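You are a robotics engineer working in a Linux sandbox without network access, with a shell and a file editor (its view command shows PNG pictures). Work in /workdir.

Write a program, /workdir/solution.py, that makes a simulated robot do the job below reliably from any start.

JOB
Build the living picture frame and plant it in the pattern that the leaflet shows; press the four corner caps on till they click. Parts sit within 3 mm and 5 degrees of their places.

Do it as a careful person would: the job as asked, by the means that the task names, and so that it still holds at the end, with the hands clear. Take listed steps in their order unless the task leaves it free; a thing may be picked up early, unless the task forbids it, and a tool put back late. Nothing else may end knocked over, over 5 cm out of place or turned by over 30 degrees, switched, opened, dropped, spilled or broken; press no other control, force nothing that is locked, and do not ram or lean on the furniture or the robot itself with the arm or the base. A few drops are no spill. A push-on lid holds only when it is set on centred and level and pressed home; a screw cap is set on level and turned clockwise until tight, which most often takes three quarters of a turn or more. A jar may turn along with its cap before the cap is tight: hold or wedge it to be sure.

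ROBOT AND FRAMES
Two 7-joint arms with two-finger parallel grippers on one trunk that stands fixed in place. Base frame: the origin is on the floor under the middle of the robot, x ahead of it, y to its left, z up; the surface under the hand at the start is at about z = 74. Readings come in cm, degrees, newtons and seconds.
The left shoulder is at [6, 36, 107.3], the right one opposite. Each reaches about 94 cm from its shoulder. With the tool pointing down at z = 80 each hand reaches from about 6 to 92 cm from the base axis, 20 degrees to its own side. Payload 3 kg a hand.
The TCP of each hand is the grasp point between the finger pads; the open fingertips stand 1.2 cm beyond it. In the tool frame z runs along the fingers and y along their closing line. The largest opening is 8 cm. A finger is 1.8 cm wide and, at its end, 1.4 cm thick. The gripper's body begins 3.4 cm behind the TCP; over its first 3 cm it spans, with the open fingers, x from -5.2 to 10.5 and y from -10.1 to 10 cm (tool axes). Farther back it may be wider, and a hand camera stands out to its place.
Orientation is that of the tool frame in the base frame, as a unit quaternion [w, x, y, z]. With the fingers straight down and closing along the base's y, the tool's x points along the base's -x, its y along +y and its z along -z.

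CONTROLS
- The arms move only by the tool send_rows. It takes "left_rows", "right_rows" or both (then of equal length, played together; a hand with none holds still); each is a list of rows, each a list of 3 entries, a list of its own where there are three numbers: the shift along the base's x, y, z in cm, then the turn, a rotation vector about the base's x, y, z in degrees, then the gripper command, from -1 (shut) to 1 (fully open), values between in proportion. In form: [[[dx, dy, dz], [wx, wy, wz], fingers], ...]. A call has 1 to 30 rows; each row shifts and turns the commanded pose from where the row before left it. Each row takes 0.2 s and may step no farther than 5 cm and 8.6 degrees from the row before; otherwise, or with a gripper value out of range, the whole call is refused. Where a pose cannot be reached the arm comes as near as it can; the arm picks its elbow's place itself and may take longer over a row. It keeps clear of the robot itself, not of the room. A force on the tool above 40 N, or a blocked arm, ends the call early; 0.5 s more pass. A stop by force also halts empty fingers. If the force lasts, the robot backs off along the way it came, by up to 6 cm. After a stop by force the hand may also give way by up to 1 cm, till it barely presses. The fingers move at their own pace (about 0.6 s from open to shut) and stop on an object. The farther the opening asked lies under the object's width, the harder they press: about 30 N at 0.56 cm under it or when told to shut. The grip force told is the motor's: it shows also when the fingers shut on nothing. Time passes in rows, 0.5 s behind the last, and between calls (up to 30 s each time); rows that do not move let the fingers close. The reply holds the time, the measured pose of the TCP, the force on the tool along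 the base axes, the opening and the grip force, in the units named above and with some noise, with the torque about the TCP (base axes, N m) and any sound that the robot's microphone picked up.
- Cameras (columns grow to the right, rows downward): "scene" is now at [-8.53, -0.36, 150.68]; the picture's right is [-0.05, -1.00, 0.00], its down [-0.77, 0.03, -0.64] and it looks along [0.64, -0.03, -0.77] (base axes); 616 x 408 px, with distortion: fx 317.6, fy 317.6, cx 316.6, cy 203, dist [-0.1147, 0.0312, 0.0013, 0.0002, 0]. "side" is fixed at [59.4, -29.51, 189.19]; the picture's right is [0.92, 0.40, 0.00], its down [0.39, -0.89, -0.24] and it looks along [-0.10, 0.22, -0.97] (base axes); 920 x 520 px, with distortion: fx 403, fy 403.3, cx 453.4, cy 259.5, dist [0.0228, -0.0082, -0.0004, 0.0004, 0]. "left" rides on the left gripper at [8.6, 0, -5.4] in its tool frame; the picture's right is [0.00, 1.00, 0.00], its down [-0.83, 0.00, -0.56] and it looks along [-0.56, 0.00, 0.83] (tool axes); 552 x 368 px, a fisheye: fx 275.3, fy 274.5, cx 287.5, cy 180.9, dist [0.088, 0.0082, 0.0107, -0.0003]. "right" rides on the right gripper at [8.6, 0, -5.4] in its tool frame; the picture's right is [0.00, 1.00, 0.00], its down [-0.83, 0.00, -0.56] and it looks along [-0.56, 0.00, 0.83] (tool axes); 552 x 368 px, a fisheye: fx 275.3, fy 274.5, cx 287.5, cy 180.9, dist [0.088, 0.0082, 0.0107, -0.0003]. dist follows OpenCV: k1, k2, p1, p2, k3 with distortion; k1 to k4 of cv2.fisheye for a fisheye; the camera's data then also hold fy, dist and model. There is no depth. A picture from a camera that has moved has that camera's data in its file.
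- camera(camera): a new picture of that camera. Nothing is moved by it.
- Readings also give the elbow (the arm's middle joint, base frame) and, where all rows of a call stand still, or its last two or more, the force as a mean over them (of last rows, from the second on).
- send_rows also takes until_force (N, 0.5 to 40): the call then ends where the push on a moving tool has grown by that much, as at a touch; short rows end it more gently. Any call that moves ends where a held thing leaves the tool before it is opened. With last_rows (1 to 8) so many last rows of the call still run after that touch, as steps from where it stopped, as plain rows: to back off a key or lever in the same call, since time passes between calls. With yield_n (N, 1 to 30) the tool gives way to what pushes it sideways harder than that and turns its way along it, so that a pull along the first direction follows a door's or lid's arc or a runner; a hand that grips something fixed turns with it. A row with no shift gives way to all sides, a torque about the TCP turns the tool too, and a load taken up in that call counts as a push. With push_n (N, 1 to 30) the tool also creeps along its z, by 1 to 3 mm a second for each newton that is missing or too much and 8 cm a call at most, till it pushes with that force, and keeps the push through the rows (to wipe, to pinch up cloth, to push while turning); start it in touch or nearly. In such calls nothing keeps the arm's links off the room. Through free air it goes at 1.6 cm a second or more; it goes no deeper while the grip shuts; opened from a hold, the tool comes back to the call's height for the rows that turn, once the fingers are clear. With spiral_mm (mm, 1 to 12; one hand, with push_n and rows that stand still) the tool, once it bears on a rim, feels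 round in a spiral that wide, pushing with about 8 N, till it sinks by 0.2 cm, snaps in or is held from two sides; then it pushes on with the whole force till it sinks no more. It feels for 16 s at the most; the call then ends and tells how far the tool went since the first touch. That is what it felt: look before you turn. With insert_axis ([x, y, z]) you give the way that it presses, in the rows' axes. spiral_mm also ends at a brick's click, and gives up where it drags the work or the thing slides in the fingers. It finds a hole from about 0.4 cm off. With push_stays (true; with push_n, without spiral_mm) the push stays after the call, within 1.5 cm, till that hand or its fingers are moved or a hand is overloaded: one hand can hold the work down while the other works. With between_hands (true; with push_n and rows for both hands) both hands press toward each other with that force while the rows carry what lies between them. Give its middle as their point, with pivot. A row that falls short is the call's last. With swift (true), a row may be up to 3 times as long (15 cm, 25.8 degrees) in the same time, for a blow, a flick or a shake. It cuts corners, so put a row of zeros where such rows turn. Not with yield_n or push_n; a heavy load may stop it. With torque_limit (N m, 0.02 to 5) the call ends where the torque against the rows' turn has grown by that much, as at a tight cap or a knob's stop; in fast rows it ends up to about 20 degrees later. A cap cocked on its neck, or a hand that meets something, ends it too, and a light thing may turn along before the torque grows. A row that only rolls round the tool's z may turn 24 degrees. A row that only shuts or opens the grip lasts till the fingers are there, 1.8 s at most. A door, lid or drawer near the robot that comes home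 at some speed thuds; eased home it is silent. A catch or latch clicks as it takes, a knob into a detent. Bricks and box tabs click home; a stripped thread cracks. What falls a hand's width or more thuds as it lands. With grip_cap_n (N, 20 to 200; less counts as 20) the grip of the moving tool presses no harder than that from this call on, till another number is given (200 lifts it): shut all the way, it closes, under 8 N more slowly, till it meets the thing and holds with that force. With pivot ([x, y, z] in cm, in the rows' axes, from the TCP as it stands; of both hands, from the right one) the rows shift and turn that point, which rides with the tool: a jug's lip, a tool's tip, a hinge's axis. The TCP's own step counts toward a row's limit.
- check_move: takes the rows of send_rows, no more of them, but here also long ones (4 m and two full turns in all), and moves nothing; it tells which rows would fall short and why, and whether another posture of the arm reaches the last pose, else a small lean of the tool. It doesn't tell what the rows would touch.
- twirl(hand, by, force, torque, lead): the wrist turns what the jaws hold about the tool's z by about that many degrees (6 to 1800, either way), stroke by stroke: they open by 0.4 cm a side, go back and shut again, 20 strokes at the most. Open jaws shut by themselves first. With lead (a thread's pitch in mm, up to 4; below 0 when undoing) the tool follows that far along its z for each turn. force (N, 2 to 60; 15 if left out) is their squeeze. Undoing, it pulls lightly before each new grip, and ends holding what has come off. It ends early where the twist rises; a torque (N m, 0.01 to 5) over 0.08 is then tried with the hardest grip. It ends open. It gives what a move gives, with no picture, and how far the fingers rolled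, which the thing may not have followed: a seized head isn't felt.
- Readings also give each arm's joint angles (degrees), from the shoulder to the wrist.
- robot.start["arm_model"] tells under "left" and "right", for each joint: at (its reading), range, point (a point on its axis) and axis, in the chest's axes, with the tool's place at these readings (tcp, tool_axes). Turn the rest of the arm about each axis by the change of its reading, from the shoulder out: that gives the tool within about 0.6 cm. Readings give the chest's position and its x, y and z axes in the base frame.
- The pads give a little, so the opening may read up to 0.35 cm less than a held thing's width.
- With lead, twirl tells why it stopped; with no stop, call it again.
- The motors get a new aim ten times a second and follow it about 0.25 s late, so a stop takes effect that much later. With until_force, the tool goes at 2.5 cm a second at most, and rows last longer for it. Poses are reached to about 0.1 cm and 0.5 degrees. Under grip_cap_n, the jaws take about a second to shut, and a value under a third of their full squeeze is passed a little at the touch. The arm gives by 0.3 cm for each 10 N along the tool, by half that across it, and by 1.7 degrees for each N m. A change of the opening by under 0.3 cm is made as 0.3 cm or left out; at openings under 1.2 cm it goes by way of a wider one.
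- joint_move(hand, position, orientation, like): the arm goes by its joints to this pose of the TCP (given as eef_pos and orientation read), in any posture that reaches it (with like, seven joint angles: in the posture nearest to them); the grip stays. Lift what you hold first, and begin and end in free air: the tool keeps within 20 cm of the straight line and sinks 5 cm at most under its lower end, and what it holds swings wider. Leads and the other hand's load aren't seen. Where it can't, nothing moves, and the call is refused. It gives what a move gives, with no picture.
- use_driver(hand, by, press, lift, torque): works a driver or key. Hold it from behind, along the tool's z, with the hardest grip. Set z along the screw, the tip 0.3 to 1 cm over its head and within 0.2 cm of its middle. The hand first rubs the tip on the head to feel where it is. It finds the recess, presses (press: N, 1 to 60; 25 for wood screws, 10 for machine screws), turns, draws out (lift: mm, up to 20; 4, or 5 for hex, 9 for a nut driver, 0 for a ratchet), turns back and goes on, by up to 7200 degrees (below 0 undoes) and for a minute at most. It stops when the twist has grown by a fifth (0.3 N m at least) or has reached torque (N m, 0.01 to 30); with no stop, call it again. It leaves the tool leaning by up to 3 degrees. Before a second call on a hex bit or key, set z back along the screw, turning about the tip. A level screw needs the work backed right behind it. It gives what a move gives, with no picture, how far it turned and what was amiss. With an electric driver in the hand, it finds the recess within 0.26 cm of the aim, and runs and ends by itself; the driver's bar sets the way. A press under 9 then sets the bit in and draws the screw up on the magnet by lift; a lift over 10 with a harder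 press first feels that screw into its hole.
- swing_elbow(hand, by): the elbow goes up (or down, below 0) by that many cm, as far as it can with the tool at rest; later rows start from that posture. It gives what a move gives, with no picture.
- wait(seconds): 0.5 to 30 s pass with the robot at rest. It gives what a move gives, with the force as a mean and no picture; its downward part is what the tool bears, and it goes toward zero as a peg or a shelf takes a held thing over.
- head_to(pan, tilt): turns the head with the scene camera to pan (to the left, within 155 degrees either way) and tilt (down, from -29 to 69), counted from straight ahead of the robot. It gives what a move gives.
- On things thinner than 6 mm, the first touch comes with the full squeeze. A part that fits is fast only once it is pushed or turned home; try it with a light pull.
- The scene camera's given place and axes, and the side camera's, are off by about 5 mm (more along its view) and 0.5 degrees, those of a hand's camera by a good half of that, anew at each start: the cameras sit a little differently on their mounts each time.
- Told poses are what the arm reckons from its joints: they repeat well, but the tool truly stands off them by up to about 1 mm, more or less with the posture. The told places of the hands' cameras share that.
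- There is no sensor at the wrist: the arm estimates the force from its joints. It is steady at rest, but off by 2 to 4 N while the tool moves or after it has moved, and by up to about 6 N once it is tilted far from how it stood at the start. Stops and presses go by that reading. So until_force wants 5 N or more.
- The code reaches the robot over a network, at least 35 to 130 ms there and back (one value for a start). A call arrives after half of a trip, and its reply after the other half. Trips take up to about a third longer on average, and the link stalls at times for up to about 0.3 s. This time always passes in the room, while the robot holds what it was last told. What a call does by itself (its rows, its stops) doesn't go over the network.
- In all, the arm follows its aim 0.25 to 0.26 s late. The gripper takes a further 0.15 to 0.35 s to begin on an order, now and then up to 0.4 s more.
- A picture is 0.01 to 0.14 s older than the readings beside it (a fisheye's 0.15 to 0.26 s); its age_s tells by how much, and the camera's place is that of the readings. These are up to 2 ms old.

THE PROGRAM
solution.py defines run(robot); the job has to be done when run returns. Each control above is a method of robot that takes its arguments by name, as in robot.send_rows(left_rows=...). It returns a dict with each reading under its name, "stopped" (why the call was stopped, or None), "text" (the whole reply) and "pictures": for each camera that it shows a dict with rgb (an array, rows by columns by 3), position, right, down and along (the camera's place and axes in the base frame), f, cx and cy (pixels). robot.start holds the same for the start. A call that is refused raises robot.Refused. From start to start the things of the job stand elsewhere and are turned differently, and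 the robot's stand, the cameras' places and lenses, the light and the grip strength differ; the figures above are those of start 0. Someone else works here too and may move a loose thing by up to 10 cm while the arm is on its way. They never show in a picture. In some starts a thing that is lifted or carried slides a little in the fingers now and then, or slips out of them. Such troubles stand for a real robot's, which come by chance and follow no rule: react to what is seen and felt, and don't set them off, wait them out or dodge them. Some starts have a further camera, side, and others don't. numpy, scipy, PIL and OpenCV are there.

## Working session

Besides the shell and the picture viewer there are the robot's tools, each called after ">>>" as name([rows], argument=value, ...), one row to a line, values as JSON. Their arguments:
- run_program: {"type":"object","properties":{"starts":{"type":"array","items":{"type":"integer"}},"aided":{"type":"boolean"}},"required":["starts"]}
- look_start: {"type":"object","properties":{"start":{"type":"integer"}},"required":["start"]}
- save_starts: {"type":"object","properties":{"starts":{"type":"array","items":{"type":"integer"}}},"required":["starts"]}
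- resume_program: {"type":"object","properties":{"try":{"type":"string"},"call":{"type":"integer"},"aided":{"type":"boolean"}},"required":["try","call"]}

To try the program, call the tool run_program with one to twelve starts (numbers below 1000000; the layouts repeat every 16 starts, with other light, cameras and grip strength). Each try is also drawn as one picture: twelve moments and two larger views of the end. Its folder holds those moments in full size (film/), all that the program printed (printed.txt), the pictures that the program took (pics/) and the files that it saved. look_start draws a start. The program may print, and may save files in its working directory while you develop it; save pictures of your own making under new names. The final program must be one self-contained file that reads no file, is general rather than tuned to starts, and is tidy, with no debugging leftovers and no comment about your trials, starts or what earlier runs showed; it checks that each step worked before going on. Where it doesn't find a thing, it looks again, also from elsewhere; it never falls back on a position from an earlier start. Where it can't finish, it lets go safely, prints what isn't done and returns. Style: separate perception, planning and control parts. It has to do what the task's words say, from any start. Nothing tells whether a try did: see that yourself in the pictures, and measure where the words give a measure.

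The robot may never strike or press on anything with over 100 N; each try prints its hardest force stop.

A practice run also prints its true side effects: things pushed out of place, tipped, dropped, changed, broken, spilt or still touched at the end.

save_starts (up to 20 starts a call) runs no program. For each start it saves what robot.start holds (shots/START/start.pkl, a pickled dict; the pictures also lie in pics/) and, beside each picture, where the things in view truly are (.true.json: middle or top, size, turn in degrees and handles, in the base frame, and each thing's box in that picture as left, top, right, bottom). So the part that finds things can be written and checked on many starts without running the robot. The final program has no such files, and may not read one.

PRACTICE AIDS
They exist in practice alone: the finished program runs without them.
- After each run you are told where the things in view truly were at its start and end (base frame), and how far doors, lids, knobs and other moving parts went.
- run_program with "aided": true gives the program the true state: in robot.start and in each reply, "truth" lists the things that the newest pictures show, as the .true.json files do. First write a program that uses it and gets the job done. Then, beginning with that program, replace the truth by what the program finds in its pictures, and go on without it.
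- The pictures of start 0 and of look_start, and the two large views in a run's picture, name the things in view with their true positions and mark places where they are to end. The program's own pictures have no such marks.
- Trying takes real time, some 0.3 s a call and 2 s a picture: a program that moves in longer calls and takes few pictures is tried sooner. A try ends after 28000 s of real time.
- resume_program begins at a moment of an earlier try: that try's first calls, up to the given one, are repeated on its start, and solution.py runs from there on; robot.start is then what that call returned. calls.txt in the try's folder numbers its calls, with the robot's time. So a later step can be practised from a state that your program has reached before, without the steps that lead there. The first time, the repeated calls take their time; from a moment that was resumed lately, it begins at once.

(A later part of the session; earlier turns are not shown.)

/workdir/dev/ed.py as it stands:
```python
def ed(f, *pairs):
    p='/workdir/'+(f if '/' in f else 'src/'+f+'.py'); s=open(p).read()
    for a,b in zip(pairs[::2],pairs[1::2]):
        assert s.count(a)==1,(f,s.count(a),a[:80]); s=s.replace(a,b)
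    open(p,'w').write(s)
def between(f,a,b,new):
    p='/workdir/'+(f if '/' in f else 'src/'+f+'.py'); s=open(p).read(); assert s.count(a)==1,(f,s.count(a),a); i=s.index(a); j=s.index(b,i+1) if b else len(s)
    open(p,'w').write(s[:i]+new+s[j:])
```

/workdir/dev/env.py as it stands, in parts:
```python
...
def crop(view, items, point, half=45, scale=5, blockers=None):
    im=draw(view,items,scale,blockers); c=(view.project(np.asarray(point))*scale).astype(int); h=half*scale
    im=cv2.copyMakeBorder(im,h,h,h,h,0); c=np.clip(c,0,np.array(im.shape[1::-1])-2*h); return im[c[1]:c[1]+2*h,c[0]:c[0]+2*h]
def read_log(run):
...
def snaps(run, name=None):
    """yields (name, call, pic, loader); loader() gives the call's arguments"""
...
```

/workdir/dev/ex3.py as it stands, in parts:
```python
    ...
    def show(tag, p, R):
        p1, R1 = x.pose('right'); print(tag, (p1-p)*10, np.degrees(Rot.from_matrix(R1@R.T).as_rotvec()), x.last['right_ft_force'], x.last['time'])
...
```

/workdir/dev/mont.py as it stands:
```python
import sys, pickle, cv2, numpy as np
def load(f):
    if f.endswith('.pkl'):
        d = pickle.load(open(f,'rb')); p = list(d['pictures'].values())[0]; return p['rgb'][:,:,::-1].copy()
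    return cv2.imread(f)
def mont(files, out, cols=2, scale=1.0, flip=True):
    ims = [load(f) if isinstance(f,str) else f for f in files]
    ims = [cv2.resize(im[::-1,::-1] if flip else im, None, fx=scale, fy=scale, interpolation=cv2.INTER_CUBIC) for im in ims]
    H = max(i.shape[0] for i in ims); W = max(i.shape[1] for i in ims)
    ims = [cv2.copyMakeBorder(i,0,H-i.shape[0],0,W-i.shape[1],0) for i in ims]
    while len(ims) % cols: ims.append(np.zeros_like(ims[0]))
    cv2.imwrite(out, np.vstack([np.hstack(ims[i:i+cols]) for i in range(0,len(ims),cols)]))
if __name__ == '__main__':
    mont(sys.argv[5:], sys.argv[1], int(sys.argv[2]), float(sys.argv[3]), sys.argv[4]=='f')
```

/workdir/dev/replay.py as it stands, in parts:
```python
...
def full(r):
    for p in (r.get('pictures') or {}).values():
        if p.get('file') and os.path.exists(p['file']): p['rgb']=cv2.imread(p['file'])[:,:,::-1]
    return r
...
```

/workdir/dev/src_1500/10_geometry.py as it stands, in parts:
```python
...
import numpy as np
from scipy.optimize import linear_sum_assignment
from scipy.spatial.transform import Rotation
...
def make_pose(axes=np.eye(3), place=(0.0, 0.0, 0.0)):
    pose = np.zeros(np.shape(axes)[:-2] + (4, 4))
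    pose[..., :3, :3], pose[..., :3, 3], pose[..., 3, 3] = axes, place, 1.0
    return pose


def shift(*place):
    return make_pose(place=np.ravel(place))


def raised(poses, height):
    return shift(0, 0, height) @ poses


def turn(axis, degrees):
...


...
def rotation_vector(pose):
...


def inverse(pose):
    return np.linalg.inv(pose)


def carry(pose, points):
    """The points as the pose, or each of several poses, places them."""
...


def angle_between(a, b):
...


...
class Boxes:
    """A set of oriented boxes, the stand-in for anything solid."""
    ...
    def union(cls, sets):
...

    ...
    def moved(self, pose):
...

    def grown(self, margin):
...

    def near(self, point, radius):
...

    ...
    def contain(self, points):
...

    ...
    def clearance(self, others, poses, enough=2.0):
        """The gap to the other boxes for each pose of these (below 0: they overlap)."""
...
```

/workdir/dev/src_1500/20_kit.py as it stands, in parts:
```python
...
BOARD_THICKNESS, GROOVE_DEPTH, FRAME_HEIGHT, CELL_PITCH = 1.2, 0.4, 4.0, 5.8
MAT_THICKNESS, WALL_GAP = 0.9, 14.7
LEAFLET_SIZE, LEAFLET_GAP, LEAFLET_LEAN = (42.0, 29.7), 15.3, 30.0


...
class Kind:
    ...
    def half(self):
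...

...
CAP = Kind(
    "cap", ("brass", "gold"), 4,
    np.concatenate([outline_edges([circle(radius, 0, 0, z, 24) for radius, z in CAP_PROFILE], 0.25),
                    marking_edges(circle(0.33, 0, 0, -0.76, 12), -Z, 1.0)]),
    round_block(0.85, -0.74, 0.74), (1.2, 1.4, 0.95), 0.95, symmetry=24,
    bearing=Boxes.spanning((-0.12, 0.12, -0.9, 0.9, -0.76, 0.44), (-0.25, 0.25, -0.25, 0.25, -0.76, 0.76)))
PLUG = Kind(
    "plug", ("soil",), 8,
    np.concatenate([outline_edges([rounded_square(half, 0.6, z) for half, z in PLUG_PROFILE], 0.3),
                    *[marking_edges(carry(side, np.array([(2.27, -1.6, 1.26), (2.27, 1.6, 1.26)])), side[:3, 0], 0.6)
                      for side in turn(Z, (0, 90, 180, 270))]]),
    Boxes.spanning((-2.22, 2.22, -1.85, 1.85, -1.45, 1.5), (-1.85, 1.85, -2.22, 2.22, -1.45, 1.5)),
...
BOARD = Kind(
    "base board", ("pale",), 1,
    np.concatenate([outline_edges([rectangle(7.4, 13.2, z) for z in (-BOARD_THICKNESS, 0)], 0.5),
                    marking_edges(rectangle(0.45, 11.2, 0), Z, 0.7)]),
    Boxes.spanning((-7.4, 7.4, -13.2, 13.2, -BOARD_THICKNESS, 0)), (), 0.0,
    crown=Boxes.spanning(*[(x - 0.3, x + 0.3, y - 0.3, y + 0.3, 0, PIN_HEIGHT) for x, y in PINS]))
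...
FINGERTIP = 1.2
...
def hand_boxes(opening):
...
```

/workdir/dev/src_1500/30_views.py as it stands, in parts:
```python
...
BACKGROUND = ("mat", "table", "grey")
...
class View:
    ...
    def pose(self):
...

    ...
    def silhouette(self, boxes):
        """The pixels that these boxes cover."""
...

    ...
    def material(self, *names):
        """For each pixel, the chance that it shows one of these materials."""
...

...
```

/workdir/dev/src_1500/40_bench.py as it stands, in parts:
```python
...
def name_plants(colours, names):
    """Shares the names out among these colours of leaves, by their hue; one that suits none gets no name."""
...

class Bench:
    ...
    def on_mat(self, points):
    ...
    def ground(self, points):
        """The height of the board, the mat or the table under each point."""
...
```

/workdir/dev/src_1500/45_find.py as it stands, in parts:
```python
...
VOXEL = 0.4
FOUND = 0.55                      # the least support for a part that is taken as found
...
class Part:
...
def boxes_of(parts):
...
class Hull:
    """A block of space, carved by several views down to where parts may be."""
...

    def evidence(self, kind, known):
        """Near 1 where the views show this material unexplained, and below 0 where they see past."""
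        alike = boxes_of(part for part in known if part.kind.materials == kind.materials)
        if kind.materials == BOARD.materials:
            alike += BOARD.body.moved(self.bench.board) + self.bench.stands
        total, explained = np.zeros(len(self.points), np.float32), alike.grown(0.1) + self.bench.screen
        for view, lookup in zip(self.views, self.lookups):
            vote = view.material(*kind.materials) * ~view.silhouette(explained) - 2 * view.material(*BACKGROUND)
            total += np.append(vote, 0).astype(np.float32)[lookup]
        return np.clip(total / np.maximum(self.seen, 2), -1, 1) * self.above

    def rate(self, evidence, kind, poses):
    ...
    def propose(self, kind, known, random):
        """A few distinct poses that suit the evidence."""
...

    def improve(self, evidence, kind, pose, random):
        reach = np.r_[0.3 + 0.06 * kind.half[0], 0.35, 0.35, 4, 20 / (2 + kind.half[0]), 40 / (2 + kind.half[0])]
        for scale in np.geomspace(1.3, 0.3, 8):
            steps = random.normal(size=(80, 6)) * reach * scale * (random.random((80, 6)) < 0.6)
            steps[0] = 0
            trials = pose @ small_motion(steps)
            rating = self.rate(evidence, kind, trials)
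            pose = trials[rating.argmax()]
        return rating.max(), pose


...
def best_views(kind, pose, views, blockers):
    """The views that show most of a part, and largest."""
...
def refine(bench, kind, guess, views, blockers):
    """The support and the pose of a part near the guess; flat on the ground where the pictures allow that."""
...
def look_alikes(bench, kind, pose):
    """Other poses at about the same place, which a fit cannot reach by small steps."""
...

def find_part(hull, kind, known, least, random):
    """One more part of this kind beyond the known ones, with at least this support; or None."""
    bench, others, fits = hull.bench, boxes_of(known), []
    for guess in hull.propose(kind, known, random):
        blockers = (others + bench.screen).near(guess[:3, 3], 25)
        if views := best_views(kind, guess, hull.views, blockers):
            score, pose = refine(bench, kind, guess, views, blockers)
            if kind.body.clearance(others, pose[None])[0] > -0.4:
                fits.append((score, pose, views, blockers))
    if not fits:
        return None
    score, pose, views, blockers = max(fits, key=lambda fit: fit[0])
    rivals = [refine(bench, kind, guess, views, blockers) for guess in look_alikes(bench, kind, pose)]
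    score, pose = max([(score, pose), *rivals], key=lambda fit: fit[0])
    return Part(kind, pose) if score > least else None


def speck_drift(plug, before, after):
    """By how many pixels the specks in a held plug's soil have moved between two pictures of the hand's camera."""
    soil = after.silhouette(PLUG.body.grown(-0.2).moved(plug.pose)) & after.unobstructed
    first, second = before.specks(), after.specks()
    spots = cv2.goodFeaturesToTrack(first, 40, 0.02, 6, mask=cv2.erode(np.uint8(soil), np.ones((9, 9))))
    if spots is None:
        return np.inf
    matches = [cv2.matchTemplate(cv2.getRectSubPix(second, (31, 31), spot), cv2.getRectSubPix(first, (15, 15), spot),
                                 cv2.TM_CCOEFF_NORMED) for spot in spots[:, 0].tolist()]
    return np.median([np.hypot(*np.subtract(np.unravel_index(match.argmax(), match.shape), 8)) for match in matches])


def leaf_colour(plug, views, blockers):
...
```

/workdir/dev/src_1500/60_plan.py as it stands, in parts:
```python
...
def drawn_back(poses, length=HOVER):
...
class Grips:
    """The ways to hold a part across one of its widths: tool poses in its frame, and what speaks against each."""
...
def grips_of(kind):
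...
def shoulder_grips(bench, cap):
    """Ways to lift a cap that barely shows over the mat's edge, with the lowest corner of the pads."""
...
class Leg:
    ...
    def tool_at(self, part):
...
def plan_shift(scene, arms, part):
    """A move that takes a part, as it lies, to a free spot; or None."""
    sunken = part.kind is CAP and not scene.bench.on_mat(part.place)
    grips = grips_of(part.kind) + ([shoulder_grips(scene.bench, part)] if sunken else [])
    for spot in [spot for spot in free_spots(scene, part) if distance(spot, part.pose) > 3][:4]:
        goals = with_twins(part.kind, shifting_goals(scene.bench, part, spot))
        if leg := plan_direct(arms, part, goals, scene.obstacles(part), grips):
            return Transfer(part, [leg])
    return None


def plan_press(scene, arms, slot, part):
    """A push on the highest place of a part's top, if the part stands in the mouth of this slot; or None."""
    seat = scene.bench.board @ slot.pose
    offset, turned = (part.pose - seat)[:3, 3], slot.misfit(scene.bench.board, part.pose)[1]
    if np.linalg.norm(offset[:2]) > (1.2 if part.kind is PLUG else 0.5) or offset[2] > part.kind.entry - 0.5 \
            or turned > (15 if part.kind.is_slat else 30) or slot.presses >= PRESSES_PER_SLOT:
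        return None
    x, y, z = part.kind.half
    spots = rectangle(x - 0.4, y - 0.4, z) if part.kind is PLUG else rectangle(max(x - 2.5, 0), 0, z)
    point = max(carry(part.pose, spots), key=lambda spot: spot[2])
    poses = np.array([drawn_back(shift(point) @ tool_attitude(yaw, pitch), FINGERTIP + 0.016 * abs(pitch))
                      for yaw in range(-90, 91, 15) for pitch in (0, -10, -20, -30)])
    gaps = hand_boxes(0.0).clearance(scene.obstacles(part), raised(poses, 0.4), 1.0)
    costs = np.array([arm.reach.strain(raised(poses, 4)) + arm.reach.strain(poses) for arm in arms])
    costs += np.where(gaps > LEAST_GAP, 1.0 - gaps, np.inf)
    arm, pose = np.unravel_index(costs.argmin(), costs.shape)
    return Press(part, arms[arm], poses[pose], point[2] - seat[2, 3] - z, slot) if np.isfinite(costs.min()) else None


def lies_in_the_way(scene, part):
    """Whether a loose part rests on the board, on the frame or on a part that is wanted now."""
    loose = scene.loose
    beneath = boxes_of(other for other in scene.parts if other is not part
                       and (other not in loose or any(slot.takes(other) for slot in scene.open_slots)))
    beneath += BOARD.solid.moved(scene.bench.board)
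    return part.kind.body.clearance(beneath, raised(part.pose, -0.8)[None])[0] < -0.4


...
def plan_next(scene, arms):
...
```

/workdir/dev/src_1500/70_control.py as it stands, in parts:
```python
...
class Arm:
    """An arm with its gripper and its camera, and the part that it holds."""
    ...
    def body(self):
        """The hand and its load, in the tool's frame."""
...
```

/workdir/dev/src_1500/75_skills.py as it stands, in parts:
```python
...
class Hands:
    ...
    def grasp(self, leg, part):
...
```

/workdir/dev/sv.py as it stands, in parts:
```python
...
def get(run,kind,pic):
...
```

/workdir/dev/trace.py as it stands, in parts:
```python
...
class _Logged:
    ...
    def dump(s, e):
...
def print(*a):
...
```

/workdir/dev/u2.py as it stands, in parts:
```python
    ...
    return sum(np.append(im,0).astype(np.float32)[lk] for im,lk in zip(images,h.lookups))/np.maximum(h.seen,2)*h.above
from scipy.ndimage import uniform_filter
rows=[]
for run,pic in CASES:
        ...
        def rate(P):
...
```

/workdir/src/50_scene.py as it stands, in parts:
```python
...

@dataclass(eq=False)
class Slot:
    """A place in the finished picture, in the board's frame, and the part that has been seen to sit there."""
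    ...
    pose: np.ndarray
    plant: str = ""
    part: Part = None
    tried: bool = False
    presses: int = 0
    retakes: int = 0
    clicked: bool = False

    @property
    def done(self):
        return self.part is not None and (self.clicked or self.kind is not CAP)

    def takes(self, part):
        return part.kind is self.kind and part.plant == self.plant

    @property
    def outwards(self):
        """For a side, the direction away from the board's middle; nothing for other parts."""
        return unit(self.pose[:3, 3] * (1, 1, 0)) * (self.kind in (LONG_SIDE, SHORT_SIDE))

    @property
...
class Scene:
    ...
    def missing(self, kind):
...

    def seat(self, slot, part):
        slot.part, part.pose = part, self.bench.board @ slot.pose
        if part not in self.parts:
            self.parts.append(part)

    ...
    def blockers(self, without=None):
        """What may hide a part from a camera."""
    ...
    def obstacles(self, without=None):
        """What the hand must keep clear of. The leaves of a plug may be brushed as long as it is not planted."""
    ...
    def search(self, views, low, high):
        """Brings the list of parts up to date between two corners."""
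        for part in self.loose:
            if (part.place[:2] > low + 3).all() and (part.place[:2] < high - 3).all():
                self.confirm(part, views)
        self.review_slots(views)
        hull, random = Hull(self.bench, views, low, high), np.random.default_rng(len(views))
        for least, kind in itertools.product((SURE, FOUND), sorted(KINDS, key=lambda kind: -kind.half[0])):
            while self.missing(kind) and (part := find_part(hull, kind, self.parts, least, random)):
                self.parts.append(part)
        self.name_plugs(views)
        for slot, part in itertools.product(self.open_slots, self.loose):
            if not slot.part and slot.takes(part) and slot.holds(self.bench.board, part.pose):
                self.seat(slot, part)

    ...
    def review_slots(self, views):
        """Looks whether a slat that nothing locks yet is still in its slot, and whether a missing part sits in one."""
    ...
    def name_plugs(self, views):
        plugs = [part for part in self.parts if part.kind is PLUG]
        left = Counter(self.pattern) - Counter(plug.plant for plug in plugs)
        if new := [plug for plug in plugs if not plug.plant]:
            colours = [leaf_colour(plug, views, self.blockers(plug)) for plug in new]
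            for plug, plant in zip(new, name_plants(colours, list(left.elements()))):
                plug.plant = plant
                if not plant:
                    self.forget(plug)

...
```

```bash
cd /workdir/dev; python3 - <<'E'
from ed import *
ed('45_find',
'''    def evidence(self, kind, known):
        """Near 1 where the views show this material unexplained, and below 0 where they see past."""
        alike = boxes_of(part for part in known if part.kind.materials == kind.materials)
        if kind.materials == BOARD.materials:
            alike += BOARD.body.moved(self.bench.board) + self.bench.stands
        total, explained = np.zeros(len(self.points), np.float32), alike.grown(0.1) + self.bench.screen
        for view, lookup in zip(self.views, self.lookups):
            vote = view.material(*kind.materials) * ~view.silhouette(explained) - 2 * view.material(*BACKGROUND)
            total += np.append(vote, 0).astype(np.float32)[lookup]
        return np.clip(total / np.maximum(self.seen, 2), -1, 1) * self.above
''','''    def poll(self, vote):
        """For each point, the mean over the views of a vote that is given per pixel."""
        total = sum(np.append(vote(view), 0).astype(np.float32)[lookup] for view, lookup in zip(self.views, self.lookups))
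        return np.clip(total / np.maximum(self.seen, 2), -1, 1) * self.above

    def blurred(self, values, width):
        return uniform_filter(np.maximum(values, 0).reshape(self.shape), round(width / VOXEL)).ravel()

    def evidence(self, kind, known):
        """Near 1 where the views show this material unexplained, and below 0 where they see past."""
        alike = boxes_of(part for part in known if part.kind.materials == kind.materials)
        if kind.materials == BOARD.materials:
            alike += BOARD.body.moved(self.bench.board) + self.bench.stands
        explained = alike.grown(0.1) + self.bench.screen
        return self.poll(lambda view: view.material(*kind.materials) * ~view.silhouette(explained)
                         - 2 * view.material(*BACKGROUND))
''',
'''    def improve(self, evidence, kind, pose, random):''',
'''    def propose_under_leaves(self, plant, known, random):
        """Poses in any attitude for a plug whose leaves show, such as one that is caught on the frame."""
        taken = boxes_of(known)
        soil = self.poll(lambda view: 2.5 * view.material("soil") + 1.5 * view.material(plant) - 1.5)
        leaves = self.poll(lambda view: 1.5 * view.material(plant) - 0.5)
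        shown = np.flatnonzero((soil > -0.5) | (leaves > 0))
        soil[shown[taken.grown(-0.2).contain(self.points[shown])]] = -1
        leaves[shown[taken.grown(0.3).contain(self.points[shown])]] = 0
        crowns = self.blurred(leaves, 2.0) * np.minimum(self.blurred(soil, 6.0), 0.05)
        attitudes = Rotation.from_quat(random.normal(size=(3000, 4))).as_matrix()
        poses = make_pose(attitudes, self.points[crowns.argmax()]) @ shift(0, 0, -CROWN_HEIGHT)
        rating, proposals = self.rate(soil, PLUG, poses), []
        while len(proposals) < 16 and crowns.max() > 0.01:
            proposals.append(poses[rating.argmax()])
            turns = rotation_vector((inverse(proposals[-1] @ PLUG.twins)[:, None] @ poses).reshape(-1, 4, 4))
            rating[(np.linalg.norm(turns, axis=1).reshape(PLUG.symmetry, -1) < 22).any(0)] = -np.inf
        return proposals

    def improve(self, evidence, kind, pose, random):''',
'''def find_part(hull, kind, known, least, random):
    """One more part of this kind beyond the known ones, with at least this support; or None."""
    bench, others, fits = hull.bench, boxes_of(known), []
    for guess in hull.propose(kind, known, random):''',
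'''def find_part(hull, kind, guesses, known, least):
    """A part of this kind beyond the known ones, near one of the guesses and with at least this support; or None."""
    bench, others, fits = hull.bench, boxes_of(known), []
    for guess in guesses:''')
ed('10_geometry','from scipy.optimize','from scipy.ndimage import uniform_filter\nfrom scipy.optimize')
ed('20_kit','MAT_THICKNESS, WALL_GAP = 0.9, 14.7\n','MAT_THICKNESS, WALL_GAP = 0.9, 14.7\nCROWN_HEIGHT = 3.1   # of the middle of a plant\'s leaves, over the middle of its soil\n')
ed('50_scene','''            while self.missing(kind) and (part := find_part(hull, kind, self.parts, least, random)):
                self.parts.append(part)
        self.name_plugs(views)
''','''            while self.missing(kind) and (part := find_part(hull, kind, hull.propose(kind, self.parts, random), self.parts, least)):
                self.parts.append(part)
        self.name_plugs(views)
        for plant in self.missing_plants:
            if part := find_part(hull, PLUG, hull.propose_under_leaves(plant, self.parts, random), self.parts, FOUND):
                self.parts.append(part)
        self.name_plugs(views)
''',
'''        plugs = [part for part in self.parts if part.kind is PLUG]
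        left = Counter(self.pattern) - Counter(plug.plant for plug in plugs)
        if new := [plug for plug in plugs if not plug.plant]:
            colours = [leaf_colour(plug, views, self.blockers(plug)) for plug in new]
            for plug, plant in zip(new, name_plants(colours, list(left.elements()))):''',
'''        if new := [part for part in self.parts if part.kind is PLUG and not part.plant]:
            colours = [leaf_colour(plug, views, self.blockers(plug)) for plug in new]
            for plug, plant in zip(new, name_plants(colours, self.missing_plants)):''',
'''    def seat(self, slot, part):''','''    @property
    def missing_plants(self):
        return list((Counter(self.pattern) - Counter(part.plant for part in self.parts)).elements())

    def seat(self, slot, part):''')
E
cat > u3.py <<'E'
"""re-run all search snaps with missing parts; compare new parts with truth"""
from env import *
import sys
for run in sorted(os.path.basename(r) for a in sys.argv[2:] for r in glob.glob(f'/workdir/runs/{a}*')):
    L=read_log(run); pics=[r for n,kw,r in L if n=='camera']; count=0
    for n,c,p,ld in snaps(run,'search'):
        sc,views,lo,hi=ld()
        if len(views)>5 and p>30 or not sc.missing(PLUG): continue
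        count+=1
        if count>int(sys.argv[1]): break
        old=list(sc.parts); t0=time.time(); miss=sc.missing_plants; sc.search(views,lo,hi)
        T=[t for v in views for t in pics[v.pic-1].get('truth') or [] if 'plug' in t['name']]
        out=[]
        for q in sc.parts:
            if q.kind is PLUG and q not in old:
                t=min(T,key=lambda t:np.linalg.norm(carry(q.pose,Z*1.43)-t['centre'])); d=np.linalg.norm(carry(q.pose,Z*1.43)-t['centre'])
                out.append(f"{q.plant}/{t['name'][:4]} d{d:.2f} t{q.tilt:.0f}/{t['tilt']}"+(' BAD' if d>.5 else ''))
        un={(t['name'][:4],t['tilt']) for t in T if all(np.linalg.norm(carry(q.pose,Z*1.43)-t['centre'])>1 for q in sc.parts if q.kind is PLUG) and (t['centre'][:2]>lo+3).all() and (t['centre'][:2]<hi-3).all()}
        if p>30 or un or any('BAD' in o for o in out): print(run,p,len(views),'%.0fs'%(time.time()-t0),out,'UNFOUND '+str(un) if un else '',flush=True)
E
(python3 u3.py 8 033_start64 033_start65 033_start66 > /tmp/o1.txt 2>&1 &); python3 u3.py 8 033_start68 033_start70 033_start72; sleep 15; cat /tmp/o1.txt
```

```text
033_start68 112 4 1s ['green/hous d0.51 t0/0 BAD'] 
033_start68 119 3 1s ['green/hous d0.07 t0/0'] 
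033_start68 129 4 2s ['gold/gold d0.06 t0/0'] 
033_start68 141 4 3s [] UNFOUND {('blue', 85)}
033_start68 168 3 3s ['purple/purp d0.09 t0/0', 'blue/blue d1.83 t88/91 BAD'] 
033_start68 172 4 3s [] UNFOUND {('blue', 91)}
033_start70 21 10 23s ['purple/purp d0.15 t0/0', 'purple/purp d36.03 t99/0 BAD', 'gold/blue d10.42 t0/0 BAD'] 
033_start70 162 4 1s ['green/hous d0.13 t0/0'] 
033_start70 178 4 4s [] UNFOUND {('purp', 40)}
033_start70 202 4 4s [] UNFOUND {('purp', 40)}
033_start70 226 4 4s [] UNFOUND {('purp', 40)}
033_start70 250 4 4s [] UNFOUND {('purp', 40)}
033_start70 274 4 4s [] UNFOUND {('purp', 40)}
033_start72 21 10 20s ['gold/hous d41.30 t68/0 BAD'] 
033_start72 105 4 3s ['purple/purp d0.07 t84/83'] 
033_start72 123 4 1s ['blue/blue d0.05 t85/85'] 
033_start72 134 3 1s ['purple/purp d0.09 t0/0'] 
033_start72 146 4 1s ['blue/blue d0.13 t0/0'] 
033_start72 163 4 1s ['purple/purp d0.09 t0/0'] 
033_start72 175 4 1s ['purple/purp d0.08 t0/0'] 
033_start64 107 4 4s ['gold/gold d0.18 t49/44'] 
033_start64 117 3 1s ['green/hous d0.05 t0/0'] 
033_start64 133 4 4s ['blue/blue d0.11 t65/65'] UNFOUND {('gold', 44)}
033_start64 167 3 3s ['purple/purp d0.12 t0/0'] 
033_start64 171 4 4s ['blue/blue d0.15 t80/80'] UNFOUND {('gold', 44)}
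033_start64 190 4 4s [] UNFOUND {('gold', 44), ('blue', 80)}
033_start65 21 10 24s ['gold/purp d37.95 t82/0 BAD', 'purple/purp d32.47 t31/0 BAD'] 
033_start65 92 4 2s ['gold/gold d0.20 t0/0'] 
033_start65 108 4 2s ['green/hous d0.10 t1/0'] 
033_start65 117 4 1s ['green/hous d0.05 t0/0'] 
033_start65 123 4 1s ['green/hous d0.09 t0/0'] 
033_start65 134 4 3s [] UNFOUND {('gold', 44)}
033_start65 167 3 2s ['purple/purp d0.05 t0/0'] 
033_start66 21 10 24s ['purple/purp d32.86 t64/0 BAD'] 
033_start66 97 4 1s ['blue/blue d0.09 t0/0'] 
033_start66 115 4 1s ['green/hous d0.03 t0/0'] 
033_start66 131 4 4s [] UNFOUND {('blue', 74)}
033_start66 166 4 3s ['purple/purp d0.06 t0/0'] UNFOUND {('blue', 73)}
033_start66 170 4 4s ['blue/blue d0.08 t74/73'] 
033_start66 202 4 5s ['purple/purp d0.10 t0/0', 'blue/blue d0.05 t73/73'] 
```

```bash
cd /workdir/dev; cat > u4.py <<'E'
from env import *
from sv import get
CASES=(('033_start64',133),('033_start64',190),('033_start65',134),('033_start66',131),('033_start66',166),('033_start68',141),('033_start68',168),('033_start68',172),('033_start70',178),('033_start70',202),('033_start70',226),('033_start72',105))
def truth_of(run,views):
    L=read_log(run); pics=[r for n,kw,r in L if n=='camera']
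    T={t['name']+str(np.round(t['centre'])):t for v in views for t in pics[v.pic-1].get('truth') or [] if 'plug' in t['name'] and t['tilt']>8}
    return list(T.values())
if __name__=='__main__':
  for run,pic in CASES[int(sys.argv[1])::2]:
    sc,views,lo,hi=get(run,'search',pic); T=truth_of(run,views); t0=time.time()
    h=Hull(sc.bench,views,lo,hi); rnd=np.random.default_rng(0); others=boxes_of(sc.parts)
    for plant in set(sc.missing_plants):
        G=h.propose_under_leaves(plant,sc.parts,rnd)
        if not G: print(run,pic,plant,'none'); continue
        c=carry(G[0],Z*3.1); bl=(others+sc.bench.screen).near(c,25); F=[]
        for k,g in enumerate(G):
            s,p=refine(sc.bench,PLUG,g,best_views(PLUG,g,views,bl),bl)
            F.append((s,k,min(np.linalg.norm(carry(p,Z*1.43)-t['centre']) for t in T),PLUG.body.clearance(others,p[None])[0],PLUG.body.clearance(Boxes.union(q.kind.body.moved(q.pose) for q in sc.parts),p[None])[0]))
        F.sort(reverse=True)
        print(run,pic,plant,'crown d %.1f'%min(np.linalg.norm(c-t['centre']) for t in T),np.array(F[0]),np.array(F[1]),'%.0fs'%(time.time()-t0),flush=True)
E
(python3 u4.py 0 > /tmp/o1.txt 2>&1 &); python3 u4.py 1; sleep 5; cat /tmp/o1.txt
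```

```text
033_start64 133 blue crown d 1.3 [ 0.75 13.    0.1  -0.32 -0.32] [ 0.75  5.    0.11 -0.32 -0.32] 2s
033_start65 134 gold crown d 1.7 [ 0.76  3.    0.16 -0.57 -0.25] [ 0.75 12.    0.16 -0.58 -0.25] 2s
033_start66 166 purple crown d 15.2 [ 0.95  8.   15.77  2.    2.  ] [ 0.95  4.   15.77  2.    2.  ] 2sTraceback (most recent call last):
  File "/workdir/dev/u4.py", line 17, in <module>
    s,p=refine(sc.bench,PLUG,g,best_views(PLUG,g,views,bl),bl)
        ~~~~~~^^^^^^^^^^^^^^^^^^^^^^^^^^^^^^^^^^^^^^^^^^^^^^^^
  File "/workdir/src/45_find.py", line 172, in refine
    pose = fit_pose(kind, guess, views, LOOSE, (8, 5, 4), (3, 2), blockers)
  File "/workdir/src/35_fit.py", line 105, in fit_pose
    eye, pose, offset = views[0].eye, guess, inverse(pivot) @ guess
                        ~~~~~^^^
IndexError: list index out of range
```

```bash
cd /workdir/dev; sed -i 's/s,p=refine(sc.bench,PLUG,g,best_views(PLUG,g,views,bl),bl)/s,p=refine(sc.bench,PLUG,g,best_views(PLUG,g,views,bl) or views,bl)/' u4.py; python3 u4.py 0 > /tmp/o1.txt 2>&1 & cd /workdir/dev; sleep 1; python3 u4.py 1; wait; cat /tmp/o1.txt
```

```text
033_start64 190 blue crown d 16.7 [ 0.76  3.   17.    2.    2.  ] [ 0.71 13.   16.24  2.    2.  ] 2s
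033_start66 131 blue crown d 21.5 [ 0.67 10.   22.1   2.    2.  ] [ 0.65 12.   22.38  2.    2.  ] 2s
033_start68 141 blue crown d 24.7 [ 0.43  1.   25.38  2.    2.  ] [ 0.42  5.   25.23  2.    2.  ] 2s
033_start68 172 blue none
033_start70 202 purple crown d 2.0 [ 0.64  7.    0.26 -0.77 -0.05] [ 0.56  5.    0.24 -1.02  0.07] 2s
033_start72 105 purple crown d 1.7 [ 0.81  1.    0.07 -0.14 -0.14] [ 0.81  7.    0.07 -0.13 -0.13] 2s
033_start64 133 blue crown d 1.3 [ 0.75 13.    0.1  -0.32 -0.32] [ 0.75  5.    0.11 -0.32 -0.32] 2s
033_start65 134 gold crown d 1.7 [ 0.76  3.    0.16 -0.57 -0.25] [ 0.75 12.    0.16 -0.58 -0.25] 2s
033_start66 166 blue crown d 1.6 [ 0.65  7.    0.36 -0.69 -0.69] [ 0.61 11.    1.23 -0.39 -0.39] 2s
033_start66 166 purple crown d 15.2 [ 0.95  1.   15.77  2.    2.  ] [ 0.95  2.   15.77  2.    2.  ] 3s
033_start68 168 blue crown d 1.6 [ 0.74  4.    1.81 -0.2  -0.2 ] [ 0.72  6.    0.54 -0.12 -0.12] 2s
033_start68 168 purple crown d 21.1 [ 0.94 10.   21.2   2.    2.  ] [ 0.94  0.   21.21  2.    2.  ] 3s
033_start70 178 purple crown d 1.5 [ 0.72  5.    0.15 -0.68  0.26] [ 0.54 13.    0.7  -0.89 -0.53] 2s
033_start70 226 purple crown d 2.1 [ 0.75  5.    0.15 -0.69  0.28] [ 0.75  2.    0.15 -0.69  0.28] 2s
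```

```bash
cd /workdir/dev; python3 - <<'E'
from ed import *
between('45_find','    def propose_under_leaves','    def improve','''    def propose_under_leaves(self, plant, known, random):
        """Poses in any attitude for a plug that is caught on the frame, from where its leaves show."""
        soil = self.poll(lambda view: 2.5 * view.material("soil") + 1.5 * view.material(plant) - 1.5)
        leaves = self.poll(lambda view: 1.5 * view.material(plant) - 0.5)
        near = np.flatnonzero(BOARD.body.grown((4, 4, 12)).moved(self.bench.board).contain(self.points))
        soil[near[boxes_of(known).grown(-0.2).contain(self.points[near])]] = -1
        free = near[~boxes_of(known).grown(0.3).contain(self.points[near])]
        crowns = self.blurred(leaves * np.isin(np.arange(len(leaves)), free), 2.0)
        attitudes = Rotation.from_quat(random.normal(size=(3000, 4))).as_matrix()
        poses = make_pose(attitudes, self.points[crowns.argmax()]) @ shift(0, 0, -CROWN_HEIGHT)
        rating, proposals = self.rate(soil, PLUG, poses), []
        while len(proposals) < 24 and crowns.max() > 0.15:
            proposals.append(poses[rating.argmax()])
            turns = rotation_vector((inverse(proposals[-1] @ PLUG.twins)[:, None] @ poses).reshape(-1, 4, 4))
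            rating[(np.linalg.norm(turns, axis=1).reshape(PLUG.symmetry, -1) < 22).any(0)] = -np.inf
        return proposals

''')
ed('45_find','''    bench, others, fits = hull.bench, boxes_of(known), []
    for guess in guesses:
        blockers = (others + bench.screen).near(guess[:3, 3], 25)''','''    bench, bodies, fits = hull.bench, Boxes.union(part.kind.body.moved(part.pose) for part in known), []
    for guess in guesses:
        blockers = (boxes_of(known) + bench.screen).near(guess[:3, 3], 25)''',
'kind.body.clearance(others, pose[None])[0] > -0.4','kind.body.clearance(bodies, pose[None])[0] > -0.5')
E
python3 u4.py 0 > /tmp/o1.txt 2>&1 & cd /workdir/dev; sleep 1; python3 u4.py 1; wait; cat /tmp/o1.txt
```

```text
033_start64 190 blue crown d 2.0 [ 0.74 12.    0.17 -0.31 -0.31] [ 0.73  0.    0.17 -0.31 -0.31] 3s
033_start66 131 blue crown d 2.0 [ 0.66  4.    0.12 -0.3  -0.3 ] [ 0.66  9.    0.12 -0.3  -0.3 ] 3s
033_start68 141 blue crown d 2.1 [ 0.63  0.    0.18 -0.3  -0.3 ] [ 0.63  1.    0.21 -0.3  -0.3 ] 3s
033_start68 172 blue crown d 1.8 [ 0.49  5.    0.47 -0.23 -0.23] [ 0.49  0.    0.46 -0.55 -0.55] 3s
033_start70 202 purple crown d 2.0 [ 0.64  7.    0.26 -0.77 -0.05] [ 0.56  5.    0.24 -1.02  0.07] 3s
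033_start72 105 purple crown d 1.7 [ 0.81  1.    0.07 -0.14 -0.14] [ 0.81  7.    0.07 -0.13 -0.13] 2s
033_start64 133 blue crown d 1.3 [ 0.75 13.    0.1  -0.32 -0.32] [ 0.75  5.    0.11 -0.32 -0.32] 3s
033_start65 134 gold crown d 1.7 [ 0.76  3.    0.16 -0.57 -0.25] [ 0.75 12.    0.16 -0.58 -0.25] 3s
033_start66 166 blue crown d 1.6 [ 0.65  7.    0.36 -0.69 -0.69] [ 0.61 11.    1.23 -0.39 -0.39] 2s
033_start66 166 purple crown d 13.9 [ 0.4  20.   15.28  2.    2.  ] [ 0.39 12.   15.84  0.51  0.51] 3s
033_start68 168 blue crown d 1.6 [ 0.74  4.    1.81 -0.2  -0.2 ] [ 0.72  6.    0.54 -0.12 -0.12] 2s
033_start68 168 purple none
033_start70 178 purple crown d 1.5 [ 0.72  5.    0.15 -0.68  0.26] [ 0.54 13.    0.7  -0.89 -0.53] 3s
033_start70 226 purple crown d 2.1 [ 0.75 17.    0.15 -0.69  0.28] [ 0.75  5.    0.15 -0.69  0.28] 3s
```

```bash
cd /workdir/dev; cat > u5.py <<'E'
from u4 import *
rows=[]
for run,pic in (('033_start68',168),('033_start68',172),('033_start66',166)):
    sc,views,lo,hi=get(run,'search',pic); old=list(sc.parts); sc.search(views,lo,hi); T=truth_of(run,views)
    new=[p for p in sc.parts if p not in old and p.plant=='blue']; print([(p.place,p.tilt) for p in new],[(t['centre'],t['tilt']) for t in T])
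    ims=[crop(v,[(PLUG,p.pose) for p in new],T[0]['centre'],60,2) for v in views[:4]]; rows.append(np.hstack(ims+[ims[0]*0]*(4-len(ims))))
cv2.imwrite('/tmp/a.png',np.vstack(rows))
E
python3 u5.py
```

```text
[(array([53.45,  3.06, 82.3 ]), np.float64(87.54047822858915))] [([54.9, 2.0, 80.7], 91)]
[(array([54.4 ,  3.33, 80.74]), np.float64(91.26746019941137))] [([54.9, 2.0, 80.7], 91)]
[] [([59.4, 1.6, 80.8], 73)]
```

View /tmp/a.png

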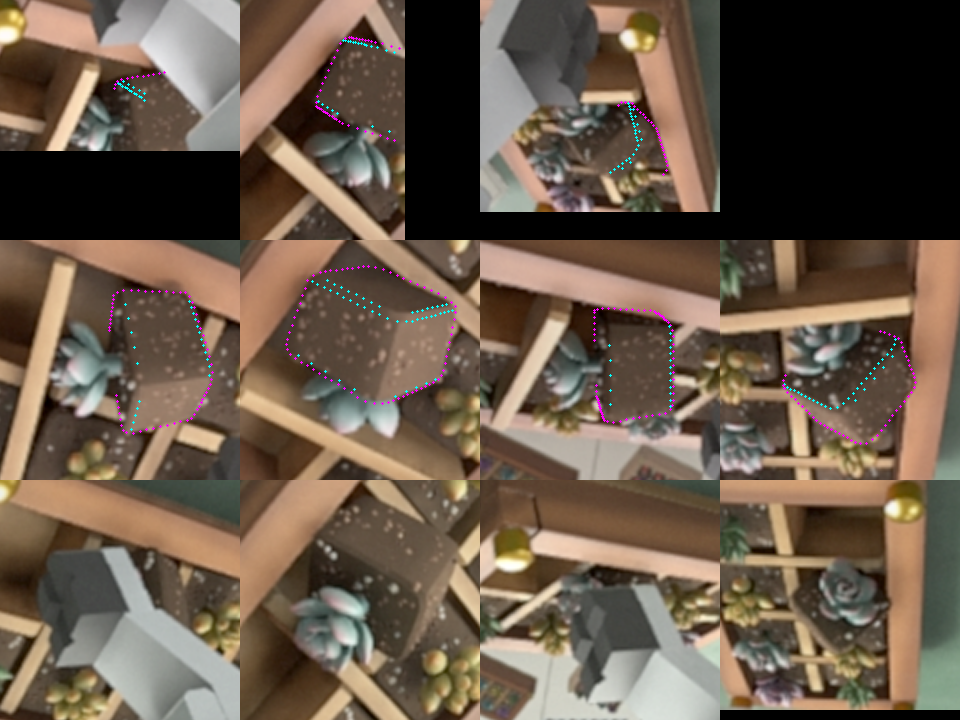

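```bash
cd /workdir/dev; sed -n 1,12p q5.py; cat > u6.py <<'E'
from u4 import *
class R_:
    def __init__(s,st): s.start=st
def leg(l, part):
    a, b, r = l.tool_at(part), l.goal @ l.grasp, l.arm.reach
    return f'{l.arm.name[0]} c{l.cost:.1f} o{l.opening:.1f} g{l.grasp[:3,3].round(1).tolist()} tilt {angle_between(a[:3,2],-Z):.0f}>{angle_between(b[:3,2],-Z):.0f} goal t{Part(PLUG,l.goal).tilt:.0f}'
C=(('033_start64',107),('033_start64',133),('033_start64',171),('033_start65',134),('033_start66',131),('033_start66',170),('033_start68',141),('033_start68',172),('033_start70',178),('033_start72',105))
if __name__=='__main__':
  for run,pic in C[int(sys.argv[1])::2]:
    sc,views,lo,hi=get(run,'search',pic); old=list(sc.parts); sc.search(views,lo,hi)
    rob=R_(read_log(run)[0][2]); arms=[Arm(rob,'left'),Arm(rob,'right')]
    new=[p for p in sc.parts if p not in old]; t0=time.time()
    pl=plan_next(sc,arms)
    print(run,pic,[(p.plant,carry(inverse(sc.bench.board),p.place).round(1).tolist(),round(p.tilt)) for p in new],'->',None if pl is None else (type(pl).__name__,pl.part in new,pl.slot is not None,[leg(l,pl.part) for l in getattr(pl,'legs',[])]),'%.0fs'%(time.time()-t0),flush=True)
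    pickle.dump([(p.plant,p.pose) for p in new],open(f'/tmp/u6_{run}_{pic}.pkl','wb'))
E
python3 u6.py 0 > /tmp/o1.txt 2>&1 & cd /workdir/dev; sleep 1; python3 u6.py 1; wait; cat /tmp/o1.txt
```

```text
from env import *
class A: pass
def arms_of(run):
    L=read_log(run); st=L[0][2]; out=[]
    for n in ('left','right'):
        a=A(); a.name=n; a.reach=Reach(np.add(st['arm_model'][n]['point'][1],st['chest position'])); out.append(a)
    return out
if __name__=='__main__':
  for run,calls in (('029_start41',(409,434)),('028_start57',(259,)),('029_start73',(285,))):
    arms=arms_of(run); print(run,arms[1].reach.shoulder)
    for n,c,p,ld in snaps(run,'plan'):
        if c not in calls: continue
033_start64 133 [('blue', [-2.8, -2.8, 4.4], 65)] -> ('Transfer', False, True, ['l c2.3 o6.7 g[0.0, -0.0, 1.8] tilt 0>0 goal t0']) 2s
033_start65 134 [('gold', [-0.2, 6.2, 5.8], 45)] -> ('Transfer', True, True, ['l c4.1 o6.7 g[-0.0, -0.6, 1.8] tilt 25>20 goal t0']) 0s
033_start66 170 [('blue', [-2.6, -2.6, 4.4], 74)] -> ('Transfer', False, True, ['r c2.2 o6.7 g[-0.0, 0.0, 1.8] tilt 0>0 goal t0']) 2s
033_start68 172 [('blue', [-2.9, -2.2, 4.7], 91)] -> ('Transfer', False, True, ['r c2.1 o6.7 g[-0.0, 0.0, 1.8] tilt 0>0 goal t0']) 2s
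033_start72 105 [('purple', [3.1, 7.9, 4.4], 84)] -> ('Transfer', False, True, ['l c0.9 o6.7 g[-0.0, 0.0, 1.8] tilt 0>0 goal t0']) 1s
033_start64 107 [('gold', [2.7, -2.7, 2.4], 49)] -> ('Transfer', False, True, ['l c1.9 o6.7 g[-0.0, 0.0, 1.8] tilt 0>0 goal t0']) 2s
033_start64 171 [('blue', [-2.8, -2.4, 4.4], 80)] -> ('Transfer', False, True, ['r c2.2 o6.7 g[-0.0, -0.0, 1.8] tilt 0>0 goal t0']) 2s
033_start66 131 [('blue', [-2.5, -2.6, 4.4], 74)] -> ('Transfer', False, True, ['l c2.3 o6.7 g[0.0, 0.0, 1.8] tilt 0>0 goal t0']) 2s
033_start68 141 [('blue', [-2.7, -1.7, 5.4], 83)] -> ('Transfer', False, True, ['l c2.3 o6.7 g[0.0, -0.0, 1.8] tilt 0>0 goal t0']) 2s
033_start70 178 [] -> None 0s
```

```bash
cd /workdir/dev; python3 - <<'E'
from ed import *
between('45_find','def find_part(','def speck_drift','''def best_fit(hull, kind, guesses, known):
    """The best part near one of the guesses that leaves the known ones room: its support, pose, views and blockers."""
    bodies, fits = Boxes.union(part.kind.body.moved(part.pose) for part in known), [(0.0, None, [], Boxes())]
    for guess in guesses:
        blockers = (boxes_of(known) + hull.bench.screen).near(guess[:3, 3], 25)
        if views := best_views(kind, guess, hull.views, blockers):
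            score, pose = refine(hull.bench, kind, guess, views, blockers)
            if kind.body.clearance(bodies, pose[None])[0] > -0.5:
                fits.append((score, pose, views, blockers))
    return max(fits, key=lambda fit: fit[0])


def find_part(hull, kind, known, least, random):
    """One more part of this kind beyond the known ones, with at least this support; or None."""
    score, pose, views, blockers = best_fit(hull, kind, hull.propose(kind, known, random), known)
    if views:
        rivals = [refine(hull.bench, kind, guess, views, blockers) for guess in look_alikes(hull.bench, kind, pose)]
        score, pose = max([(score, pose), *rivals], key=lambda fit: fit[0])
    return Part(kind, pose) if score > least else None


def find_caught_plug(hull, plant, known, random):
    """A plug with this plant that lies on the frame in any attitude, or None."""
    score, pose, _, _ = best_fit(hull, PLUG, hull.propose_under_leaves(plant, known, random), known)
    return Part(PLUG, pose, plant) if score > FOUND else None


''')
ed('50_scene','''(part := find_part(hull, kind, hull.propose(kind, self.parts, random), self.parts, least)):''','(part := find_part(hull, kind, self.parts, least, random)):',
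'''            if part := find_part(hull, PLUG, hull.propose_under_leaves(plant, self.parts, random), self.parts, FOUND):
                self.parts.append(part)
        self.name_plugs(views)
''','''            if part := find_caught_plug(hull, plant, self.parts, random):
                self.parts.append(part)
''')
ed('60_plan','''    return part.kind.body.clearance(beneath, raised(part.pose, -0.8)[None])[0] < -0.4''',
'''    over_board = scene.bench.ground(part.place) == scene.bench.level
    return over_board or part.kind.body.clearance(beneath, raised(part.pose, -0.8)[None])[0] < -0.4''',
'''@dataclass(eq=False)
class Leg:''','''def corner_grips():
    """Ways to lift a plug that lies on its side in the mouth of a cell: by a corner of its soil, past the leaves."""
    tools = [turn(Z, 45) @ shift(2.75, 0, 0) @ turn(Z, lean) @ turn(Y, -90) @ turn(Z, roll) @ shift(0, 0, 0.9 - FINGERTIP)
             for lean in range(-30, 31, 10) for roll in (90, -90)]
    return Grips(2 * PLUG.half[2], np.array(tools), np.full(len(tools), 5.0))


@dataclass(eq=False)
class Leg:''',
'''    sunken = part.kind is CAP and not scene.bench.on_mat(part.place)
    grips = grips_of(part.kind) + ([shoulder_grips(scene.bench, part)] if sunken else [])
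''','''    grips = list(grips_of(part.kind))
    if part.kind is CAP and not scene.bench.on_mat(part.place):
        grips.append(shoulder_grips(scene.bench, part))
    if part.kind is PLUG:
        grips.append(corner_grips())
''',
'turned > (15 if part.kind.is_slat else 30)','turned > (15 if part.kind.is_slat else 55 if part.kind is PLUG else 30)')
E
python3 - <<'E'
from env import *
g=corner_grips(); print(g.tools[6], g.tools[7])
E
python3 u6.py 0 > /tmp/o1.txt 2>&1 & cd /workdir/dev; sleep 1; python3 u6.py 1; wait; cat /tmp/o1.txt
```

```text
[[-0.71 -0.   -0.71  2.16]
 [ 0.71 -0.   -0.71  2.16]
 [ 0.   -1.    0.   -0.  ]
 [ 0.    0.    0.    1.  ]] [[ 0.71 -0.   -0.71  2.16]
 [-0.71  0.   -0.71  2.16]
 [ 0.    1.    0.   -0.  ]
 [ 0.    0.    0.    1.  ]]
033_start64 133 [('blue', [-2.8, -2.8, 4.4], 65)] -> ('Transfer', False, True, ['l c2.3 o6.7 g[0.0, -0.0, 1.8] tilt 0>0 goal t0']) 2s
033_start65 134 [('gold', [-0.2, 6.2, 5.8], 45)] -> ('Transfer', True, True, ['l c4.1 o6.7 g[-0.0, -0.6, 1.8] tilt 25>20 goal t0']) 0s
033_start66 170 [('blue', [-2.6, -2.6, 4.4], 74)] -> ('Transfer', False, True, ['r c2.2 o6.7 g[-0.0, 0.0, 1.8] tilt 0>0 goal t0']) 2s
033_start68 172 [('blue', [-2.9, -2.2, 4.7], 91)] -> ('Transfer', True, False, ['l c7.1 o5.2 g[2.2, 2.0, -0.0] tilt 28>15 goal t90']) 2s
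033_start72 105 [('purple', [3.1, 7.9, 4.4], 84)] -> ('Transfer', True, False, ['l c6.2 o5.2 g[2.2, 2.0, -0.0] tilt 20>15 goal t90']) 1s
033_start64 107 [('gold', [2.7, -2.7, 2.4], 49)] -> ('Press', True, True, []) 0s
033_start64 171 [('blue', [-2.8, -2.4, 4.4], 80)] -> ('Transfer', True, False, ['r c9.0 o4.3 g[2.1, -2.2, -0.0] tilt 30>25 goal t90']) 1s
033_start66 131 [('blue', [-2.5, -2.6, 4.4], 74)] -> ('Transfer', False, True, ['l c2.3 o6.7 g[0.0, 0.0, 1.8] tilt 0>0 goal t0']) 2s
033_start68 141 [('blue', [-2.7, -1.7, 5.4], 83)] -> ('Transfer', True, False, ['l c7.8 o5.2 g[2.2, 2.0, -0.0] tilt 35>15 goal t90']) 2s
033_start70 178 [] -> None 0s
```

```bash
cd /workdir/dev; cat > u7.py <<'E'
from u6 import *
for run,pic in C:
    sc,views,lo,hi=get(run,'search',pic)
    for plant,pose in pickle.load(open(f'/tmp/u6_{run}_{pic}.pkl','rb')):
        part=Part(PLUG,pose,plant); ob=sc.obstacles(part); bare=sc.bench.solids+Boxes.union((q.kind.body+q.kind.crown.grown(-.5)).moved(q.pose) for q in sc.parts)
        out=[]
        for g in grips_of(PLUG)+[corner_grips()]:
            tools=((pose@PLUG.twins)[:,None]@g.tools).reshape(-1,4,4); tools=tools[tools[:,2,2]<-.57]
            if not len(tools): out.append('-'); continue
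            for o in (ob,bare):
                gap=np.minimum(*[hand_boxes(g.width+.7).clearance(o,t,1) for t in (tools,drawn_back(tools))]); b=gap.argmax()
                out.append('%.2f (t%.0f)'%(gap[b],angle_between(tools[b,:3,2],-Z)))
        print(run,pic,'tilt %.0f'%part.tilt,'roll %.0f'%np.degrees(np.arcsin(np.abs(pose[2,:2]).min())),out)
sc,views,lo,hi=get('033_start70','search',178); print(sc.missing_plants,sc.missing(PLUG)); h=Hull(sc.bench,views,lo,hi)
for s in range(5): print(best_fit(h,PLUG,h.propose_under_leaves('purple',sc.parts,np.random.default_rng(s)),sc.parts)[0])
sc.review_slots(views); print(sc.missing_plants,sc.missing(PLUG))
E
python3 u7.py
```

```text
033_start64 107 tilt 49 roll 2 ['0.00 (t10)', '0.00 (t10)', '-1.00 (t43)', '-1.00 (t43)']
033_start64 133 tilt 65 roll 40 ['-1.00 (t52)', '-1.00 (t52)', '0.00 (t38)', '0.00 (t38)']
033_start64 171 tilt 80 roll 36 ['-1.00 (t50)', '-1.00 (t50)', '0.00 (t52)', '1.00 (t40)']
033_start65 134 tilt 45 roll 0 ['0.00 (t48)', '1.00 (t25)', '-1.00 (t55)', '-1.00 (t55)']
033_start66 131 tilt 74 roll 39 ['-1.00 (t40)', '-1.00 (t40)', '0.00 (t30)', '0.00 (t30)']
033_start66 170 tilt 74 roll 40 ['-1.00 (t41)', '-1.00 (t41)', '0.00 (t31)', '0.00 (t31)']
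033_start68 141 tilt 83 roll 41 ['0.00 (t49)', '0.00 (t49)', '1.00 (t17)', '1.00 (t35)']
033_start68 172 tilt 91 roll 43 ['-1.00 (t55)', '-1.00 (t55)', '1.00 (t22)', '1.00 (t28)']
033_start72 105 tilt 84 roll 34 ['-1.00 (t52)', '-1.00 (t52)', '1.00 (t20)', '1.00 (t20)']
['purple'] 1
0.7159427375413021
0.7179561823100422
0.7250317828440677
0.7269934792591533
0.6076815794466843
['purple'] 1
```

```bash
cd /workdir/dev; grep -n "clearance(" ../src/*.py | grep -E ", [0-9]+\)" ; sed -i 's/clearance(o,t,1)/clearance(o,t,1.0)/' u7.py; sed -i 's/while len(proposals) < 24 and/while len(proposals) < 48 and/' ../src/45_find.py; python3 u7.py
```

```text
../src/60_plan.py:314:    cramped = sum(room.grown((margin, margin, 0)).clearance(obstacles, spots, 0.5) < 0 for margin in (2, 4, 6, 8))
033_start64 107 tilt 49 roll 2 ['-0.52 (t10)', '-0.52 (t10)', '-1.95 (t43)', '-1.95 (t43)']
033_start64 133 tilt 65 roll 40 ['-1.48 (t43)', '-1.48 (t43)', '-0.16 (t25)', '0.52 (t25)']
033_start64 171 tilt 80 roll 36 ['-1.26 (t50)', '-1.26 (t50)', '0.39 (t40)', '1.00 (t40)']
033_start65 134 tilt 45 roll 0 ['0.95 (t45)', '1.00 (t25)', '-1.42 (t55)', '-1.01 (t47)']
033_start66 131 tilt 74 roll 39 ['-1.74 (t40)', '-1.74 (t40)', '-0.09 (t30)', '0.73 (t30)']
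033_start66 170 tilt 74 roll 40 ['-1.88 (t51)', '-1.88 (t51)', '-0.18 (t31)', '0.64 (t31)']
033_start68 141 tilt 83 roll 41 ['-0.71 (t42)', '-0.71 (t42)', '1.00 (t17)', '1.00 (t35)']
033_start68 172 tilt 91 roll 43 ['-1.80 (t55)', '-1.80 (t55)', '1.00 (t22)', '1.00 (t28)']
033_start72 105 tilt 84 roll 34 ['-1.26 (t52)', '-1.26 (t52)', '1.00 (t20)', '1.00 (t20)']
['purple'] 1
0.7159427375413021
0.7179561823100422
0.7250317828440677
0.7269934792591533
0.7227497128133761
['purple'] 1
```

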